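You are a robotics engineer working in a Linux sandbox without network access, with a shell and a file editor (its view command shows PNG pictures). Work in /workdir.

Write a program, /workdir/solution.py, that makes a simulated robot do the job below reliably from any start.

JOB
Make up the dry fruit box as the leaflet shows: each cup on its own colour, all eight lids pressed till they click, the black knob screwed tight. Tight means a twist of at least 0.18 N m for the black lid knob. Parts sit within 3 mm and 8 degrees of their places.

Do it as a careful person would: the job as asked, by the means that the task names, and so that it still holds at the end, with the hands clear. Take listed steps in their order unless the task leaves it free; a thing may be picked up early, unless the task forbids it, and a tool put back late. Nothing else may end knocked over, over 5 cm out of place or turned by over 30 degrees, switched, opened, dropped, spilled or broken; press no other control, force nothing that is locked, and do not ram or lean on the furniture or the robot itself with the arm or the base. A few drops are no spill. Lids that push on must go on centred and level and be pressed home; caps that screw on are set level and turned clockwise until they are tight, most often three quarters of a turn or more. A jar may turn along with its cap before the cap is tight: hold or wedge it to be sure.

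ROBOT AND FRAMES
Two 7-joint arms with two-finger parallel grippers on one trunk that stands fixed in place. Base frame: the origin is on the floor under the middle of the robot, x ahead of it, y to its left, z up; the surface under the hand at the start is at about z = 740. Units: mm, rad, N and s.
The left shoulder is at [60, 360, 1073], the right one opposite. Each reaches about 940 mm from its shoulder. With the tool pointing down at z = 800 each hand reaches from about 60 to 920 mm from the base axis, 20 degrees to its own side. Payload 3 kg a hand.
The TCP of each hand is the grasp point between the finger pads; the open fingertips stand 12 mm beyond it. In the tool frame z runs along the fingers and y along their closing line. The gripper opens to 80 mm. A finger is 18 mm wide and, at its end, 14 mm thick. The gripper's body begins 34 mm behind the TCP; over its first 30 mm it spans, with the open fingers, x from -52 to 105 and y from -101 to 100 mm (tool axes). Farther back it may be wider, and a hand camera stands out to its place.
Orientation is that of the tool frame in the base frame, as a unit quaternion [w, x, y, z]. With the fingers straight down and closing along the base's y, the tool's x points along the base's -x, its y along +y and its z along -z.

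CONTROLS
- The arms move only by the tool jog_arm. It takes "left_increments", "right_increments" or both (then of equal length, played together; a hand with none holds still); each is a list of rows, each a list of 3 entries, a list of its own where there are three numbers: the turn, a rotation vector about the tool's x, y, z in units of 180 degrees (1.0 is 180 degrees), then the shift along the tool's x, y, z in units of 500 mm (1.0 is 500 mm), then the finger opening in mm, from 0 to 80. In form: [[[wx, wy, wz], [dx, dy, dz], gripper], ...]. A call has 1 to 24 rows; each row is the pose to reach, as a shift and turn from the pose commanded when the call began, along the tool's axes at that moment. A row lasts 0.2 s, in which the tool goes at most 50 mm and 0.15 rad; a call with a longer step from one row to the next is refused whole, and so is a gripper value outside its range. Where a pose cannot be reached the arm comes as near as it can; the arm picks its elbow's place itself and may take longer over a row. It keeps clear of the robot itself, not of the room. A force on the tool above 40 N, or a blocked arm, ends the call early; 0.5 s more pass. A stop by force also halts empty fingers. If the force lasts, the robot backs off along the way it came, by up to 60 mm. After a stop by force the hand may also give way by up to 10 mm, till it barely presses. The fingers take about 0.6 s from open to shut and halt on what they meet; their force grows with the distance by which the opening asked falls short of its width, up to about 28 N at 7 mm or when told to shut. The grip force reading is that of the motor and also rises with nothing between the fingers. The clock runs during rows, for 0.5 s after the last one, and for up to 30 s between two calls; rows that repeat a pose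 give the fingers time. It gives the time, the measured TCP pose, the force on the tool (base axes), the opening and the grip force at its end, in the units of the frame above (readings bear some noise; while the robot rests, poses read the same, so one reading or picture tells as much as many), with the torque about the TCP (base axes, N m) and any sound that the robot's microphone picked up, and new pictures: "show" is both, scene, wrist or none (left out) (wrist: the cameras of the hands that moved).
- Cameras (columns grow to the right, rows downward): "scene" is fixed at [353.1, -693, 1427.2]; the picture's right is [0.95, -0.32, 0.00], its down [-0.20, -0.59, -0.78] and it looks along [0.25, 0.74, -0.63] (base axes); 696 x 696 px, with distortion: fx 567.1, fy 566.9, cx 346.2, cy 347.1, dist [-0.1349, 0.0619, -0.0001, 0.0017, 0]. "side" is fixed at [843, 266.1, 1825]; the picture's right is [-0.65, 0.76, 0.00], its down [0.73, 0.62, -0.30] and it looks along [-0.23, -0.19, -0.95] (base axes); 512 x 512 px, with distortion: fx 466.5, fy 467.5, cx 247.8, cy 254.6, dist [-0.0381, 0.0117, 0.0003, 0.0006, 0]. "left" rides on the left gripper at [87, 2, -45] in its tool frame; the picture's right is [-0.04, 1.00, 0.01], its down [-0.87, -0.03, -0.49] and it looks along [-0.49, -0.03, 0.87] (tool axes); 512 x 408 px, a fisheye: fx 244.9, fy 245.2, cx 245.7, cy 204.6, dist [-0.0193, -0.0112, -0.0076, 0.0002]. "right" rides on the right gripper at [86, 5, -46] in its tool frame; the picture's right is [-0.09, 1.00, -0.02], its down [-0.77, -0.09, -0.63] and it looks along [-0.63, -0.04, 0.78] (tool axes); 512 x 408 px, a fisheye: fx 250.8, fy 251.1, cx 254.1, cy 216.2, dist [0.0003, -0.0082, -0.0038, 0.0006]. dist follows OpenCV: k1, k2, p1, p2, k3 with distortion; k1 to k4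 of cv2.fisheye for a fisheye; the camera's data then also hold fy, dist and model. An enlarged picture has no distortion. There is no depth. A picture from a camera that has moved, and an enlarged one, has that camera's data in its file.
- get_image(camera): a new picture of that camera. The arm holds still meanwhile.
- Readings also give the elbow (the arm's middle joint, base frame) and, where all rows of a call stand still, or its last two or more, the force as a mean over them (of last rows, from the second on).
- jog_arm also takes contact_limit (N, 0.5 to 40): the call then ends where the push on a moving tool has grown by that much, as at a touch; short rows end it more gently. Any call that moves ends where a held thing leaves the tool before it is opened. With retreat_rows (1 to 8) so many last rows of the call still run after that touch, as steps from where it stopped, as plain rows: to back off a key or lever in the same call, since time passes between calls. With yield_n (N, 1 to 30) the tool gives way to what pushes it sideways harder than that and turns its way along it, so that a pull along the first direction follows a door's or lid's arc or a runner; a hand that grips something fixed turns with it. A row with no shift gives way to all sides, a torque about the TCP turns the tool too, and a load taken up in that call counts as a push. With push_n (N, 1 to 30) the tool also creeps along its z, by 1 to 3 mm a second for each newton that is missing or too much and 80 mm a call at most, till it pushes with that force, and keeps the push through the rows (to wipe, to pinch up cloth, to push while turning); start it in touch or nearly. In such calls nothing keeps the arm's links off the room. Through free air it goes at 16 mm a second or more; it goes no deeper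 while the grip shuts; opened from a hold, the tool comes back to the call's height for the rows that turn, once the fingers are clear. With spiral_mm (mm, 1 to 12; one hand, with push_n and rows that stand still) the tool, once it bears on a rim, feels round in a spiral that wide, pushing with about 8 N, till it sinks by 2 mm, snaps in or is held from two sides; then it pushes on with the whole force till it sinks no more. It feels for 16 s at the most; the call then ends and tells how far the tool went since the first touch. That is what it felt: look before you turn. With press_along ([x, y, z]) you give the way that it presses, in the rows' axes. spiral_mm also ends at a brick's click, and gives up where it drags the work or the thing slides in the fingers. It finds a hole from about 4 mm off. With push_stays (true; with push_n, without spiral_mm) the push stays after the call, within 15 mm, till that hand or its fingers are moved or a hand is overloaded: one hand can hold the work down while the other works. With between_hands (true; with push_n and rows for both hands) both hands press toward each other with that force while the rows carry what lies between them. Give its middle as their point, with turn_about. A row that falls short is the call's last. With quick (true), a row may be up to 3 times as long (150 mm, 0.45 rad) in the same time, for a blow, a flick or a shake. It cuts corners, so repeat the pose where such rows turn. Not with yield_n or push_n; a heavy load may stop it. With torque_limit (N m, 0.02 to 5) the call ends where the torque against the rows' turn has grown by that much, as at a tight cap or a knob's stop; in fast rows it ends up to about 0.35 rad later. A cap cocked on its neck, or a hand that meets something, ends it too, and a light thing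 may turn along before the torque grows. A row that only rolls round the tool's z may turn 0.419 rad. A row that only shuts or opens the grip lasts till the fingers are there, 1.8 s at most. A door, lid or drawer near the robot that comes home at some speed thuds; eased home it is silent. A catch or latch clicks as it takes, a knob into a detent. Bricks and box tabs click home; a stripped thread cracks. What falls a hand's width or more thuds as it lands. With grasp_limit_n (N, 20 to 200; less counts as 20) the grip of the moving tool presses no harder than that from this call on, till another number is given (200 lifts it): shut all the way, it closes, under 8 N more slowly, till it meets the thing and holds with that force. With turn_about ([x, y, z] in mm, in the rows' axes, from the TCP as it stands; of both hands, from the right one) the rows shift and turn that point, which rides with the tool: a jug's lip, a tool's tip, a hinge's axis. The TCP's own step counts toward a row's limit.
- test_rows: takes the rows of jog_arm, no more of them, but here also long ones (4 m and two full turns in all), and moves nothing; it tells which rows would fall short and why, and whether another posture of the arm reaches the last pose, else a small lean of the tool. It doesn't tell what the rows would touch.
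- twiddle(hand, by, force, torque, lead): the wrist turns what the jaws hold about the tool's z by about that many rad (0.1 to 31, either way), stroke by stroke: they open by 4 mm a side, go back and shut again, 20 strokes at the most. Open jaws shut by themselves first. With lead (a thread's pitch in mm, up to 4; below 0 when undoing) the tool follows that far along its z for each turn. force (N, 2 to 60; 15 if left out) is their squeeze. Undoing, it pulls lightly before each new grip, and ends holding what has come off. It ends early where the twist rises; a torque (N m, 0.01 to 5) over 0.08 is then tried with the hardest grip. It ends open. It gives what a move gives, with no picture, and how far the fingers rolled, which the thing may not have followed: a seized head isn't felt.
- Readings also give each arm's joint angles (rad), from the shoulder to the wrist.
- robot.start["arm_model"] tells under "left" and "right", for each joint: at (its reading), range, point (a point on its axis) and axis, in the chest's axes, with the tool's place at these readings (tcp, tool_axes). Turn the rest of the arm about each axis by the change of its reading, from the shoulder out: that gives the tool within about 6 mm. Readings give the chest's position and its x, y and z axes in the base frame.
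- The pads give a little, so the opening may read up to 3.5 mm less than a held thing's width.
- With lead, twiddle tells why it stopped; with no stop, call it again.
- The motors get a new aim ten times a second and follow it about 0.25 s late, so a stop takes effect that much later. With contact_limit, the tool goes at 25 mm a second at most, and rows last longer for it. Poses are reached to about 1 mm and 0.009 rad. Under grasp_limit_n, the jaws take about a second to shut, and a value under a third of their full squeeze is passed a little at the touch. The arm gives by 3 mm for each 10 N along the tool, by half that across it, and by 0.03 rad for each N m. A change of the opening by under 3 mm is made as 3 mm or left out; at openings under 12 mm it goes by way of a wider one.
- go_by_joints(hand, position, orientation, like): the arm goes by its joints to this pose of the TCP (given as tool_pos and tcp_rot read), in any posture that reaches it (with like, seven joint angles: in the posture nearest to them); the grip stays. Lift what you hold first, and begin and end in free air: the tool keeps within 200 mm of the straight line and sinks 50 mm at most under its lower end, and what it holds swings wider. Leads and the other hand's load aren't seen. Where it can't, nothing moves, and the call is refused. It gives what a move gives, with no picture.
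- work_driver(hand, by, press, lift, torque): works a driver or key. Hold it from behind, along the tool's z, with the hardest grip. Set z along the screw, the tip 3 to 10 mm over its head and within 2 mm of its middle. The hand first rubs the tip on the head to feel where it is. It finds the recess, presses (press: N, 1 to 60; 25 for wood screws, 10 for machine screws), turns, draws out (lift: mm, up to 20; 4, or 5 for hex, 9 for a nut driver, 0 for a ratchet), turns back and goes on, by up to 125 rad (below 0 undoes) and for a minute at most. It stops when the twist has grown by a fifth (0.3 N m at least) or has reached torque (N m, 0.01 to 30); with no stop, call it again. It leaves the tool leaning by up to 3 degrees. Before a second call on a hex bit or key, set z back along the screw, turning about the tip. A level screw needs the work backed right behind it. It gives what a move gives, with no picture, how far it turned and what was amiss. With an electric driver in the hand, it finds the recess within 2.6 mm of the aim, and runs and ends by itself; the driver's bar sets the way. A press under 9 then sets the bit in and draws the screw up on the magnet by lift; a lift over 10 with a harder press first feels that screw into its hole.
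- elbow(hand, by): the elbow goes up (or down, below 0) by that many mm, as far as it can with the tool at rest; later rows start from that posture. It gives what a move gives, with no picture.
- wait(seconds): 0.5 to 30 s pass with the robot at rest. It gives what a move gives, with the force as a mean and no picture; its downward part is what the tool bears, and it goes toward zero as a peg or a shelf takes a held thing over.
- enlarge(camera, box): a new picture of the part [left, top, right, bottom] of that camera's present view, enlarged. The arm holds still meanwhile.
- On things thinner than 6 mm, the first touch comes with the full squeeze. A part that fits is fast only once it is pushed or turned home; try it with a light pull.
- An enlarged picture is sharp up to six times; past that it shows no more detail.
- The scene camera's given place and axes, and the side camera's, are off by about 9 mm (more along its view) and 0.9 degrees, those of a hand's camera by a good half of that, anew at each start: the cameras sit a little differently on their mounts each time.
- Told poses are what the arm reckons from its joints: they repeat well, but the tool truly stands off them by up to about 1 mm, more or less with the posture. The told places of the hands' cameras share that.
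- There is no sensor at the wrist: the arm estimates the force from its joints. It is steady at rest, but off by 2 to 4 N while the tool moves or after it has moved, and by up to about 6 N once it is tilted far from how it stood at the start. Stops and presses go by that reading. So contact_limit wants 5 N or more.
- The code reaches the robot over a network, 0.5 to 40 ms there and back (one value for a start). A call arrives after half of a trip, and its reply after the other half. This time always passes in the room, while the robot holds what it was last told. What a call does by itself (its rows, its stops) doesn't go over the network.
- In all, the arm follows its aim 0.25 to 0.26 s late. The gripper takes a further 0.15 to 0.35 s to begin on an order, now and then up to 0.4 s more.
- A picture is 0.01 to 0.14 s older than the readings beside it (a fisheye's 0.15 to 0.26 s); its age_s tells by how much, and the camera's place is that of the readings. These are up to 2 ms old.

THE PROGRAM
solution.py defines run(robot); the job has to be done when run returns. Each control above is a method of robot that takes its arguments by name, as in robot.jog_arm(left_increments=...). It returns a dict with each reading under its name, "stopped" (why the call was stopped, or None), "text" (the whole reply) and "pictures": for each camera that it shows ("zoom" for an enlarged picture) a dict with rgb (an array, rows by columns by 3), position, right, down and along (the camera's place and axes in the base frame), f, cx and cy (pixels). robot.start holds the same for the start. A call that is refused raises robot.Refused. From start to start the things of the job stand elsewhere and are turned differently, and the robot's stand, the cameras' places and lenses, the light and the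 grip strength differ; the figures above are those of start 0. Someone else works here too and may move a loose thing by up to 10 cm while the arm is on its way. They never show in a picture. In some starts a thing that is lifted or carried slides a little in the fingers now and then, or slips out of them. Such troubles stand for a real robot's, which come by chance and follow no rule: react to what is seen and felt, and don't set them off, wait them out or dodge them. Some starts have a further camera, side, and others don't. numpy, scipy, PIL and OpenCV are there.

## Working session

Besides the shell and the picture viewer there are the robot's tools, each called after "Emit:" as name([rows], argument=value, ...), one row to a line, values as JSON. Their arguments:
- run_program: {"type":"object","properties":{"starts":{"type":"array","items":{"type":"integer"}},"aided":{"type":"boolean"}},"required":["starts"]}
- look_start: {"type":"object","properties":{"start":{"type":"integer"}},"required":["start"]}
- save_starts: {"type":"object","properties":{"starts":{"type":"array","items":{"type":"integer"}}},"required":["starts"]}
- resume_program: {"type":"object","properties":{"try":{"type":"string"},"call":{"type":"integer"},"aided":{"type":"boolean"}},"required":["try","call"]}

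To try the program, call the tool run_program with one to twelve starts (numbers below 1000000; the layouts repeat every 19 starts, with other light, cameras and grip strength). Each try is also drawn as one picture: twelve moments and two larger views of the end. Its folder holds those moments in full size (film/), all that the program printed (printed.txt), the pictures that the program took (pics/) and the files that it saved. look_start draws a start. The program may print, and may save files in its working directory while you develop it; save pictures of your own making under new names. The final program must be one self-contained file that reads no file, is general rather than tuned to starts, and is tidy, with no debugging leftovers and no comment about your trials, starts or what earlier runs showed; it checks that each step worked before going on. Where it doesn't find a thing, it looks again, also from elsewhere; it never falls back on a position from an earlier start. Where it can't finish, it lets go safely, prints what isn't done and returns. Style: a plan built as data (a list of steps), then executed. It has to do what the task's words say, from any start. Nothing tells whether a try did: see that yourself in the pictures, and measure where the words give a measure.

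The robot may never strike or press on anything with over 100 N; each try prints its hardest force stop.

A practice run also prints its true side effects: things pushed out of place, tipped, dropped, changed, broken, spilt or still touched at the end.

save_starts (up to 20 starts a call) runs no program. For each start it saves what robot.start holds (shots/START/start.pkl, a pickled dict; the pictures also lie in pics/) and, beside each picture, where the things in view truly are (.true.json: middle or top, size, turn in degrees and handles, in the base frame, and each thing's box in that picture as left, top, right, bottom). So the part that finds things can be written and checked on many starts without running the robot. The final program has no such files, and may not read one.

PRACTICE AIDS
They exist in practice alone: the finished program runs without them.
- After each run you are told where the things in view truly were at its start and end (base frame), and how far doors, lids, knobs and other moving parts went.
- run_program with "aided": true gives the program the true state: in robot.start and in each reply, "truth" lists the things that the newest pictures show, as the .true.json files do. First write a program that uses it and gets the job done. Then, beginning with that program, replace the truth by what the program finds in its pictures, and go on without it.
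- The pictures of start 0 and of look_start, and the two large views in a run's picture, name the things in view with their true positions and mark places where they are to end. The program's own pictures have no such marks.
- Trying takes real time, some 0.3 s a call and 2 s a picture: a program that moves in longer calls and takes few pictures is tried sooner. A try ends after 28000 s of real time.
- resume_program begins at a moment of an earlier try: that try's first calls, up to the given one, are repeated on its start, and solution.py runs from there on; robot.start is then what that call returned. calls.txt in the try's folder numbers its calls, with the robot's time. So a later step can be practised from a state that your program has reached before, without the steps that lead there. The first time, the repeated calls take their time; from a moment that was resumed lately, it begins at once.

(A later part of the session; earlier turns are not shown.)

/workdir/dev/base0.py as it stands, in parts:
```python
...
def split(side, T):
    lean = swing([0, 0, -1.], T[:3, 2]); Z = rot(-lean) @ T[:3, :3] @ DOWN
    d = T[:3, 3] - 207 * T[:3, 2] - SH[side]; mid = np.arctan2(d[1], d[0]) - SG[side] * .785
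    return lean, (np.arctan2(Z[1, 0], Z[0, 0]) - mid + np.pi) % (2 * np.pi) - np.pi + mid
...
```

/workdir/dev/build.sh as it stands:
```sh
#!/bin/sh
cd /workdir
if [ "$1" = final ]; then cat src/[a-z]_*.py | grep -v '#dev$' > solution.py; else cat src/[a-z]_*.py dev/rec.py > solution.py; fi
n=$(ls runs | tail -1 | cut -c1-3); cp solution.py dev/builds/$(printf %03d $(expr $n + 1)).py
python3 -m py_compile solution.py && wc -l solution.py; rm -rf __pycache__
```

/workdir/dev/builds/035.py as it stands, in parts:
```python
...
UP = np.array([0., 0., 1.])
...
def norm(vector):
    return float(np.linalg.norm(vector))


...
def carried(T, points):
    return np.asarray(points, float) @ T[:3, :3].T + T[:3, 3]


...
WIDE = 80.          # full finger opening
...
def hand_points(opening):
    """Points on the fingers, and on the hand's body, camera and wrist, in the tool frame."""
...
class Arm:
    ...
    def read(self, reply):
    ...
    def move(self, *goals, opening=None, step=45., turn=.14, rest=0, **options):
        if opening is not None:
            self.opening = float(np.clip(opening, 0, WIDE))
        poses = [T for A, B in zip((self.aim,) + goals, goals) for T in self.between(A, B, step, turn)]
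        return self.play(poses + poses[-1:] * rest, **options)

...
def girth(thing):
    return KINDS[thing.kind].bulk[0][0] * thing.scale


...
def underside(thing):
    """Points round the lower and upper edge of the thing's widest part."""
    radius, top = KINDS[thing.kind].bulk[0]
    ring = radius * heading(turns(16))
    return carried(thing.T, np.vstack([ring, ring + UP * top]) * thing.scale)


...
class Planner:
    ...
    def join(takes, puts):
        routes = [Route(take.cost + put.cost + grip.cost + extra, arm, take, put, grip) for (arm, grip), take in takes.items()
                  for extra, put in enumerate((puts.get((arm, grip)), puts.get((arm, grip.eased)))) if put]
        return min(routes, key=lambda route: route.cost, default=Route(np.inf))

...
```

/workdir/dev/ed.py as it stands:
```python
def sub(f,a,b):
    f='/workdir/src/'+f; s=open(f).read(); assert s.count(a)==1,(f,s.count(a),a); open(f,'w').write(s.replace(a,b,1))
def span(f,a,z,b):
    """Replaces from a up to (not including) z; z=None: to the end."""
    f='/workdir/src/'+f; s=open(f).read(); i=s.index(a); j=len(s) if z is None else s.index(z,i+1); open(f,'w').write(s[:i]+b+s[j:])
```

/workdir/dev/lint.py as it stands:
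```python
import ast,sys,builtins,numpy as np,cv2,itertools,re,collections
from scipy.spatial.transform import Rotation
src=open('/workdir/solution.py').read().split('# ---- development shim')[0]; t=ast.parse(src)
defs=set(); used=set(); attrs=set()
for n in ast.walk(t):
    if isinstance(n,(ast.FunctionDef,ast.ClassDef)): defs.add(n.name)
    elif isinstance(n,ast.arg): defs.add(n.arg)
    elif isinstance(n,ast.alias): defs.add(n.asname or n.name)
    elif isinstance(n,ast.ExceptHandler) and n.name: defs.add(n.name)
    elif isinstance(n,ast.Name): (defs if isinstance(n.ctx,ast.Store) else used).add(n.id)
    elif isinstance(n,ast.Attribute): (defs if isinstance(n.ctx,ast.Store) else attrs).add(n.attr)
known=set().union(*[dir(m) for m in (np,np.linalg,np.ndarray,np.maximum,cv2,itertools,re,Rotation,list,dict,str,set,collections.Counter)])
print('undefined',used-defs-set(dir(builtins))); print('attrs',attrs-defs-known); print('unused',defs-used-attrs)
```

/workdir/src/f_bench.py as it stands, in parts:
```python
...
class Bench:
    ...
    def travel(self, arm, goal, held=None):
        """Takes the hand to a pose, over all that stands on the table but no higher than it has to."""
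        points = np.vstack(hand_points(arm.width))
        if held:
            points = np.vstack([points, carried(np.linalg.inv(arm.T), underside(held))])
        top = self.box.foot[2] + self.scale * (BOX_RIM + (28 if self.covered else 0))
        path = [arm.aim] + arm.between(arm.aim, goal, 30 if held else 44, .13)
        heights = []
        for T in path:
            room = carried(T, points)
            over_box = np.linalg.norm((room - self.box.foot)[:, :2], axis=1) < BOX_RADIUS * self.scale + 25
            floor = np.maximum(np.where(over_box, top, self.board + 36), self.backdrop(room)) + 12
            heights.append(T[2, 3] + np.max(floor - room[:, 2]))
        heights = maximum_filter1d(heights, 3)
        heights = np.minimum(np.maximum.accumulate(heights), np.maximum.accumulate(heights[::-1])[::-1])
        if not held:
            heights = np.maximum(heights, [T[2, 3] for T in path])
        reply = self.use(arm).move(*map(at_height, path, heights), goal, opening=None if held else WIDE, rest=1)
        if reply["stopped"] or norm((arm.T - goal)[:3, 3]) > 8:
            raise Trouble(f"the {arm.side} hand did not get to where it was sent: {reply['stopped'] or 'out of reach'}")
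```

View /workdir/runs/035_start60009/film.png

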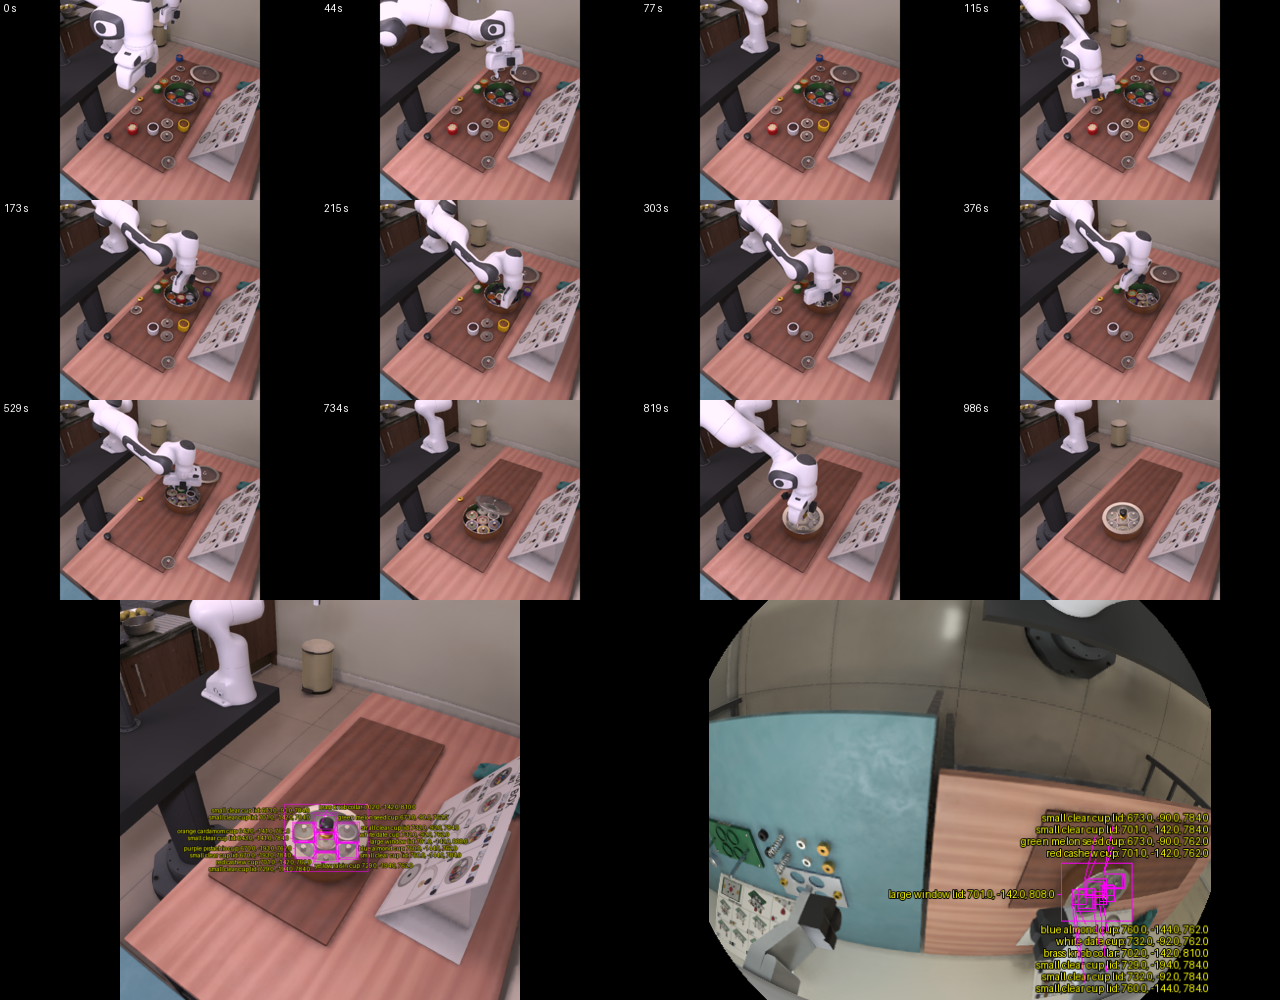

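```bash
cd /workdir; python3 - <<'EOF'
import glob,re,numpy as np
D={}
for f in sorted(glob.glob('runs/0[123]*/printed.txt')):
    step=''
    for l in open(f).read().split('\n'):
        if l.startswith('STEP'): step=l[5:]
        m=re.match(r'in hand \[(.*?)\] ([\d.]+) \[(.*?)\] ([\d.]+)',l)
        if m and step:
            k='lid' if 'lid of' in step else 'cup' if 'cup' in step else step
            D.setdefault(k,[]).append((float(m[1].split()[2]),float(m[2]),float(m[3].split()[1]),float(m[4])))
for k,v in D.items():
    v=np.array(v); print(k,len(v),np.sort(v[:,0])[:14], 'tilts',np.sort(-abs(v[v[:,3]>v[:,1]+.08][:,2]))[:8])
EOF
grep -h "^track box" runs/0[123]*/printed.txt /dev/null -H | python3 -c "
import sys,re
for l in sys.stdin:
    m=re.search(r'\[(.*?)\] (\S+) (\S+)',l)
    if not m: continue
    x,y,z=map(float,m[1].split())
    if (x*x+y*y)**.5>9 and float(m[3])>.5: print(l.strip())
"; grep -v "^$" runs/035_start60001/printed.txt | awk '/^STEP/{s=$0} s~/^STEP orange/' | grep -v "    ex " | cut -c1-250 | tail -22;  grep -v "^$" runs/035_start60009/printed.txt | awk '/^STEP/{s=$0} s~/window/' | grep -v "    ex [kl]\|ex cup\|ex collar\|enlarge" | cut -c1-150 | sed -n '42,130p'
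```

```text
cup 621 [-7.4 -6.3 -6.1 -6.1 -5.8 -5.6 -4.9 -4.5 -4.3 -4.2 -3.5 -3.4 -3.2 -2.8] tilts [-15.   -1.8  -1.8  -1.7  -0.2]
lid 601 [-9.7 -7.8 -7.6 -7.4 -7.2 -6.7 -6.6 -6.4 -6.4 -6.4 -6.2 -6.2 -6.1 -5.3] tilts [-1.3 -1.2 -1.  -0.9 -0.9]
window lid 84 [-11.6  -5.8  -2.   -0.9  -0.4  -0.2  -0.2  -0.2  -0.    0.1   0.2   0.2
   0.2   0.2] tilts []
collar 82 [-0.4 -0.2 -0.2 -0.2 -0.1 -0.1 -0.  -0.  -0.   0.1  0.1  0.1  0.1  0.1] tilts [-1.4 -0.9]
knob 107 [-0.9 -0.7 -0.6 -0.4 -0.3 -0.2 -0.1 -0.1 -0.1  0.1  0.1  0.1  0.2  0.3] tilts [-11.4  -3.6  -1.5]
runs/017_start13/printed.txt:track box [ 36.5 -64.4   0.8] -9.6 0.56
runs/035_start60001/printed.txt:track box [ -2.2 -11.4  -0.4] -7.3 0.86
runs/035_start60009/printed.txt:track box [ -15.6 -184.2   -2.7] 2.5 0.81
in hand [ 0.4 -2.2  0.1] 0.52 [-0.  -0.2  0. ] 0.51 foot [ 4.   2.2 32.6]
askew 10 0.94
  #218 enlarge
track box [-1.1 -0.1  1. ] 0.2 0.95
  #219 395.2 r [530.7, 107.0, 844.6] F [0.1, 1.0, 1.4] Tz 0.11 w 49.2 37.8  
  #220 397.7 r [532.3, 107.7, 801.3] F [0.0, 0.2, 0.8] Tz 0.07 w 49.2 38.2 {'contact_limit': 8} 
lower [ 1.   0.1 14.7]
  #221 399.3 r [531.4, 108.9, 798.0] F [0.4, 1.6, 0.7] Tz 0.04 w 49.2 37.8 {'contact_limit': 6} ['touch@5']
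lower [ 0.2  1.2 11.4]
  #222 401.1 r [531.2, 106.9, 796.7] F [0.3, 2.8, 0.7] Tz 0.01 w 49.2 38.4 {'contact_limit': 9} ['touch@6']
lower [ 0.  -1.1 10. ]
  #223 403.6 r [531.6, 107.2, 795.5] F [3.8, 3.2, 6.5] Tz 0.14 w 49.2 38.2 {'push_n': 8} 
pressed [ 0.2 -0.7  8.9]
  #224 418.1 r [530.1, 106.5, 789.0] F [1.9, 0.4, 2.5] Tz 0.18 w 49.2 38.1 {'push_n': 6, 'spiral_mm': 3} ['the right tool went since the first touch: [-1.4, -0.6, -6.5]', 'stopped in row 4 (right hand): it sank and bears again, or is held from two si
pressed [-1.3 -1.2  2.4]
  #225 419.7 r [530.0, 106.5, 789.4] F [-1.0, 0.3, 3.2] Tz 0.08 w 52.2 0.1  
  #226 421.0 r [531.0, 95.7, 850.3] F [0.6, 1.3, 0.4] Tz -0.01 w 52.2 0.1  
  #227 422.1 r [530.4, 95.7, 850.3] F [-0.1, 0.5, 0.4] Tz -0.1 w 80.0 0.1  
  #228 enlarge
PLACED orange cup [-2.8 -3.3  0.4] 0.86 free 0 1 0.88
  #229 get_image
track box [ -2.2 -11.4  -0.4] -7.3 0.86
  #379 652.0 r [703.1, -101.9, 837.5] F [2.2, -1.1, -2.6] Tz 0.26 w 0.0 32.0  ['stopped in row 7 (right hand): the held thing left the tool; the comma
window lid: the right hand did not get to where it was sent: stopped in row 7 (right hand): the held thing left the tool; the commanded pose is now th
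TROUBLE window lid the right hand did not get to where it was sent: stopped in row 7 (right hand): the held thing left the tool; the commanded pose is
  #380 653.7 r [703.4, -102.3, 837.3] F [1.2, 0.1, -1.8] Tz -0.03 w 8.0 0.3  
  #381 654.8 r [703.0, -101.6, 877.4] F [0.4, -0.3, -1.3] Tz 0.16 w 8.0 0.0  
  #382 657.9 r [731.2, -156.1, 1000.2] F [-1.2, 0.9, -1.0] Tz -0.19 w 80.2 0.1  
    ex cover  [713.9 -28.5 747.1] 17 0.32 [131. 107.  97.] True False True
    ex cover  [689.9 -36.6 744.4] 0 0.25 [130. 109. 103.] True True True
  #384 661.0 r [698.2, -199.8, 943.9] F [-0.2, -2.6, 0.0] Tz 0.06 w 80.2 0.1  
    ex cover  [ 712.  -149.   736.9] 0 0.14 [92. 82. 86.] True False True
    ex cover  [ 712.  -181.5  744.3] 0 0.13 [135.  98.  99.] True True True
    ex cover  [721.9 -38.9 744.2] 0 0.19 [110.  85.  80.] True True True
    ex cover  [ 731.6 -173.2  743.2] 28 0.28 [99. 83. 79.] True False True
    ex cover  [ 699.7 -148.8  752. ] 22 0.26 [72. 61. 65.] True False True
    ex cover  [712.8 -27.8 756.5] 0 0.16 [119.  92.  84.] True True True
    ex cover  [704.1 -27.1 756.5] 23 0.22 [119.  95.  87.] True False True
    ex cover  [ 733.  -179.5  754. ] 13 0.24 [136.  98.  98.] True False True
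    ex cover  [ 700.5 -143.   765.6] 26 0.37 [68. 47. 31.] True False True
    ex cover  [699.2 -39.7 764.4] 23 0.31 [114.  86.  85.] True True True
    ex cover  [699.2 -39.7 764.4] 23 0.31 [114.  86.  85.] True True True
    ex cover  [715.7 -12.9 768.3] 0 0.21 [121.  98.  93.] True True True
    ex cover  [ 702.5 -138.8  776.1] 15 0.36 [68. 44. 34.] True True True
    ex cover  [705.6 -71.  775.1] 0 0.31 [103.  79.  75.] True True True
    ex cover  [ 729.5 -181.8  773.6] 0 0.27 [135.  99.  98.] True True True
    ex cover  [ 699.8 -186.5  776.9] 8 0.32 [129.  91.  89.] True True True
    ex cover  [ 703.4 -137.2  784.1] 3 0.35 [69. 51. 34.] True True True
    ex cover  [705.1 -67.3 780.7] 0 0.27 [111.  85.  80.] True True True
    ex cover  [ 731.2 -186.   782.4] 0 0.37 [138. 102.  98.] True True True
    ex cover  [ 707.7 -131.4  797.3] 15 0.36 [88. 61. 55.] True True True
    ex cover  [ 708.1 -151.9  797.6] 17 0.34 [104.  76.  71.] True True True
    ex cover  [710.1 -67.6 793.6] 23 0.29 [120.  98.  94.] True True True
    ex cover  [695.4 -13.4 796.9] 16 0.31 [118.  85.  79.] True True True
    ex cover  [ 695.9 -131.9  801.3] 0 0.25 [93. 69. 67.] True True True
    ex cover  [ 699.2 -138.7  811.5] 28 0.28 [107.  80.  76.] True True True
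    ex cover  [698.6 -76.1 807.2] 0 0.2 [116.  91.  86.] True True True
    ex cover  [713.4 -42.6 809.9] 0 0.27 [127.  98.  94.] True True True
    ex cover  [ 700.7 -143.2  821.5] 3 0.43 [129.  87.  83.] True True True
    ex cover  [704.3 -84.6 819.1] 26 0.28 [119.  98.  92.] True True True
    ex cover  [710.7 -92.6 818.8] 26 0.31 [123.  96.  95.] True True True
    ex cover  [713.5 -37.4 814.8] 2 0.28 [120.  84.  80.] True True True
  #386 666.9 r [704.7, -122.6, 1003.1] F [-0.1, -1.8, 0.3] Tz -0.02 w 80.2 0.0  
    ex cover  [719.4 -36.2 741.6] 4 0.26 [127. 107.  97.] True True True
    ex cover  [698.1 -32.8 744. ] 0 0.25 [135. 112. 105.] True True True
  #388 669.7 r [768.6, -254.3, 1003.3] F [0.2, -1.5, -1.0] Tz 0.07 w 80.2 0.0  
    ex cover  [708.3 -19.4 736.9] 13 0.29 [116.  90.  87.] True False True
  #390 674.9 r [332.2, -540.3, 1101.0] F [0.1, -0.8, -0.4] Tz 0.0 w 80.2 0.1  
  #391 680.2 l [732.3, 18.3, 1009.3] F [0.4, 3.4, 0.0] Tz -0.06 w 80.2 0.1  
    ex cover  [704.8 -37.9 743.4] 0 0.3 [154. 133. 133.] True True True
  #393 686.3 l [329.6, 540.1, 1100.1] F [0.9, 1.4, 0.6] Tz 0.02 w 80.2 0.1  
  #394 690.1 r [573.2, -132.9, 1002.2] F [0.0, 0.0, 0.2] Tz -0.06 w 80.2 0.1  
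    ex cover  [ 373.4 -125.5  733. ] 0 0.35 [83. 69. 65.] True True True
  #396 692.6 r [700.0, -228.1, 1002.1] F [1.5, 0.0, 0.4] Tz -0.15 w 80.2 0.0  
  #398 696.6 r [330.8, -540.0, 1100.2] F [-0.5, -0.7, -1.2] Tz 0.04 w 80.2 0.1  
  #399 701.3 l [523.7, 6.7, 1010.1] F [0.9, 2.8, -1.2] Tz 0.16 w 80.2 0.2  
    ex cover  [715.7 -38.1 742.6] 13 0.4 [138. 115. 111.] True False True
    ex cover  [380.4  41.  728.2] 3 0.32 [90. 75. 73.] True True True
  #401 704.0 l [658.9, 121.6, 1009.5] F [0.2, 1.5, -1.8] Tz 0.19 w 80.2 0.1  
    ex cover  [705.5 -39.4 751.5] 3 0.53 [138. 115. 113.] True True True
  #403 709.1 l [328.4, 540.1, 1100.4] F [-0.6, 1.5, 0.3] Tz 0.02 w 80.2 0.0  
  #404 713.8 r [764.0, -372.8, 1002.3] F [-0.4, 1.2, 0.9] Tz 0.13 w 80.2 0.0  
  #406 716.1 r [534.0, -362.8, 1002.2] F [0.6, 0.8, -2.1] Tz 0.15 w 80.2 0.1  
  #408 720.4 r [329.6, -540.0, 1100.0] F [0.3, -1.0, -0.4] Tz -0.04 w 80.2 0.1  
  #409 725.0 l [765.3, 236.8, 1008.9] F [-1.0, 0.8, -0.7] Tz 0.11 w 80.2 0.1  
  #411 728.2 l [513.3, 268.1, 1011.1] F [-1.3, 3.3, -0.4] Tz -0.03 w 80.2 0.1  
  #413 733.9 l [329.7, 540.4, 1100.7] F [-1.9, 2.1, -1.8] Tz 0.07 w 80.2 0.2  
  #414 737.8 r [756.9, -532.2, 1002.2] F [-1.9, -1.8, 0.0] Tz 0.06 w 80.2 0.1  
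  #416 741.7 r [329.5, -540.1, 1099.9] F [0.5, -1.1, -0.2] Tz 0.0 w 80.2 0.0  
  #417 744.8 l [725.8, 449.5, 1010.0] F [-1.2, 3.1, 0.8] Tz 0.13 w 80.2 0.0  
  #419 748.9 l [331.0, 539.4, 1100.5] F [-0.3, 2.2, 0.4] Tz 0.01 w 80.2 0.1  
  #420 751.4 r [578.2, -554.9, 1002.2] F [1.0, 0.0, 0.9] Tz 0.08 w 80.2 0.1  
  #422 753.8 r [329.6, -539.8, 1098.8] F [2.2, -1.3, 0.2] Tz 0.16 w 80.2 0.2  
  #423 758.5 l [801.9, 469.6, 1010.2] F [0.0, 2.3, -0.5] Tz 0.17 w 80.2 0.0  
  #425 761.1 l [572.1, 479.2, 1010.0] F [0.2, 0.6, -1.3] Tz 0.04 w 80.2 0.1  
  #427 765.3 l [328.5, 539.0, 1101.2] F [-0.9, 2.8, 0.4] Tz -0.05 w 80.2 0.1  
  #428 769.2 r [671.2, -218.2, 942.1] F [-0.3, -0.4, -1.9] Tz 0.16 w 80.2 0.1  
  #430 771.3 r [703.3, -78.3, 942.8] F [-0.2, 0.0, -2.0] Tz 0.1 w 80.2 0.0  
    ex cover  [ 709.3 -155.1  744.3] 28 0.24 [101.  88.  88.] True False True
    ex cover  [ 731.8 -172.1  743. ] 26 0.18 [147. 113. 112.] True False True
    ex cover  [ 735.9 -172.6  741.4] 6 0.16 [154. 115. 110.] True False True
    ex cover  [ 666.3 -136.9  745.1] 27 0.21 [95. 75. 75.] True False True
    ex cover  [ 700.9 -148.7  753.3] 25 0.37 [81. 68. 70.] True False True
    ex cover  [ 740.8 -192.1  758.8] 8 0.15 [157. 105. 105.] True True True
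    ex cover  [712.8 -36.  755. ] 15 0.26 [110.  83.  83.] True True True
    ex cover  [ 676.9 -198.   754.4] 14 0.23 [137.  89.  84.] True False True
    ex cover  [ 699.6 -142.7  765.9] 27 0.42 [73. 50. 34.] True False True
    ex cover  [718.  -50.  764.1] 30 0.25 [103.  77.  76.] True False True
    ex cover  [ 767.4 -124.4  769.9] 0 0.23 [148.  97.  93.] True True True
    ex cover  [ 674.3 -181.3  765.3] 5 0.26 [137.  88.  80.] True True True
    ex cover  [ 702.1 -137.7  773.5] 14 0.38 [70. 41. 32.] True True True
```

```bash
cd /workdir/dev; python3 - <<'EOF'
from ed import *
sub('f_bench.py','''        points = np.vstack(hand_points(arm.width))
        if held:
            points = np.vstack([points, carried(np.linalg.inv(arm.T), underside(held))])
''','''        points = np.vstack(hand_points(arm.width))
        if held:
            sagged = underside(held) - UP * girth(held) / 7     # it may slide and tip in the fingers
            points = np.vstack([points, carried(np.linalg.inv(arm.T), sagged)])
''')
sub('f_bench.py','''opening=None if held else WIDE, rest=1)
''','''opening=None if held else WIDE, rest=1)
        if not reply["stopped"] and 5 < norm((arm.T - goal)[:3, 3]) < 20:
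            reply = arm.move(goal, rest=1)
''')
EOF
cd ..; ls runs/034_start60011; python3 - <<'EOF'
import difflib
def load(d):
    L=[l.split() for l in open(f'/workdir/runs/{d}/calls.txt') if l[0].isdigit()]
    out=[];p=0
    for l in L:
        t=float(l[1]); out.append((int(l[0]),l[3],round(t-p,1),' '.join(l[4:]))); p=t
    return out
a,b=load('034_start60011'),load('035_start60011')
def seg(a):
    S=[[]]
    for c in a:
        if c[1] in('enlarge','get_image'):
            if S[-1]: S.append([])
        else: S[-1].append(c)
    return S
print([c for c in a if c[3]])
for s in seg(a):
    if len(s)>5: print(s[0][0],[c[2] for c in s])
print()
for s in seg(b):
    if len(s)>5: print(s[0][0],[c[2] for c in s])
EOF
```

```text
calls.txt
film
film.png
pics
printed.txt
solution.py
[]
79 [1.2, 2.5, 2.3, 1.5, 1.3, 1.2]
98 [1.3, 1.5, 2.1, 3.0, 2.9, 1.3, 1.6]
116 [1.3, 2.5, 2.3, 1.5, 1.3, 1.1]
133 [1.2, 2.5, 2.6, 1.9, 1.3, 1.1]
152 [1.3, 1.5, 2.1, 2.9, 2.6, 1.3, 1.3]
171 [1.4, 1.5, 2.1, 2.9, 2.8, 1.3, 1.3]
190 [1.2, 2.5, 2.4, 1.9, 1.3, 1.1]
207 [1.2, 2.5, 2.5, 2.0, 1.3, 1.1]
225 [1.4, 1.5, 2.1, 2.9, 2.8, 1.3, 1.4]
244 [1.4, 1.5, 2.2, 3.0, 2.2, 1.3, 1.3]
254 [1.7, 1.3, 2.0, 1.1, 5.3, 0.7]
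262 [1.3, 2.7, 2.3, 2.2, 1.3, 0.9]
280 [1.4, 2.5, 2.1, 1.8, 3.8, 1.5, 1.3, 1.2]
301 [1.3, 1.5, 2.2, 1.1, 3.0, 2.7, 1.3, 1.6]
320 [1.4, 1.5, 1.9, 2.9, 2.9, 1.3, 1.5]
337 [1.3, 0.9, 2.1, 1.3, 2.9, 3.2, 1.3, 1.4]
356 [1.1, 0.9, 3.6, 1.9, 1.3, 1.1]
375 [1.9, 1.3, 0.9, 2.0, 1.0, 3.4, 63.9, 67.3, 25.3, 0.8, 0.7, 0.7, 0.7, 0.7, 0.7, 0.8, 0.7, 2.3, 0.7, 0.7, 0.8, 0.8, 2.3, 1.3, 1.3]

78 [1.2, 2.5, 2.2, 1.7, 1.5, 1.3, 1.1]
98 [1.3, 1.5, 2.5, 2.9, 3.1, 1.3, 1.3]
116 [1.3, 2.5, 2.3, 1.5, 1.5, 1.3, 1.2]
134 [1.2, 2.5, 2.4, 1.5, 1.3, 1.1]
153 [1.4, 1.5, 2.1, 2.9, 2.8, 1.4, 1.3]
172 [1.4, 1.5, 2.1, 2.9, 2.5, 1.4, 1.3]
191 [1.2, 2.5, 2.1, 1.8, 1.5, 1.4, 1.1]
209 [1.2, 2.6, 2.0, 1.4, 2.5, 2.5, 1.6, 1.3, 0.9]
230 [1.3, 1.5, 2.2, 2.9, 2.8, 1.3, 1.7]
249 [1.4, 1.5, 2.1, 2.9, 2.9, 1.3, 1.5]
259 [1.6, 1.4, 1.9, 1.1, 5.3, 0.7]
267 [1.2, 2.6, 2.3, 1.7, 1.3, 1.3]
285 [1.4, 2.5, 2.6, 1.5, 1.3, 1.2]
304 [1.4, 1.7, 2.1, 2.9, 2.8, 1.3, 1.5]
322 [1.4, 1.5, 2.1, 2.9, 2.8, 1.4, 1.3]
339 [1.3, 1.0, 2.2, 1.3, 2.9, 3.2, 1.3, 1.5]
358 [1.3, 1.0, 3.3, 1.9, 2.1, 1.8]
377 [2.0, 1.3, 0.9, 2.0, 1.7, 3.3, 65.4, 62.1, 22.6, 0.7, 0.7, 0.7, 0.7, 0.7, 0.7, 0.8, 0.7, 2.3, 0.7, 0.7, 0.8, 2.7, 1.3, 1.3]
```

```bash
cd /workdir; dev/build.sh final; python3 dev/lint.py; grep -n "#dev\|print(" solution.py; cp solution.py dev/final_036.py
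```

```text
1661 solution.py
undefined set()
attrs {'get_image', 'Refused', 'jog_arm', 'enlarge'}
unused {'__init__', 'click_on', 'run', 'slip_on', 'screw_on', 'set_in', '__str__', '_'}
1570:        print(f"knob: twist {twist:.2f} N m")
1643:                print(f"{name}: {trouble}")
1656:        print("The box is made up.")
1658:        print(f"Stopped: {trouble}. Not done: {', '.join(map(str, steps))}.")
```

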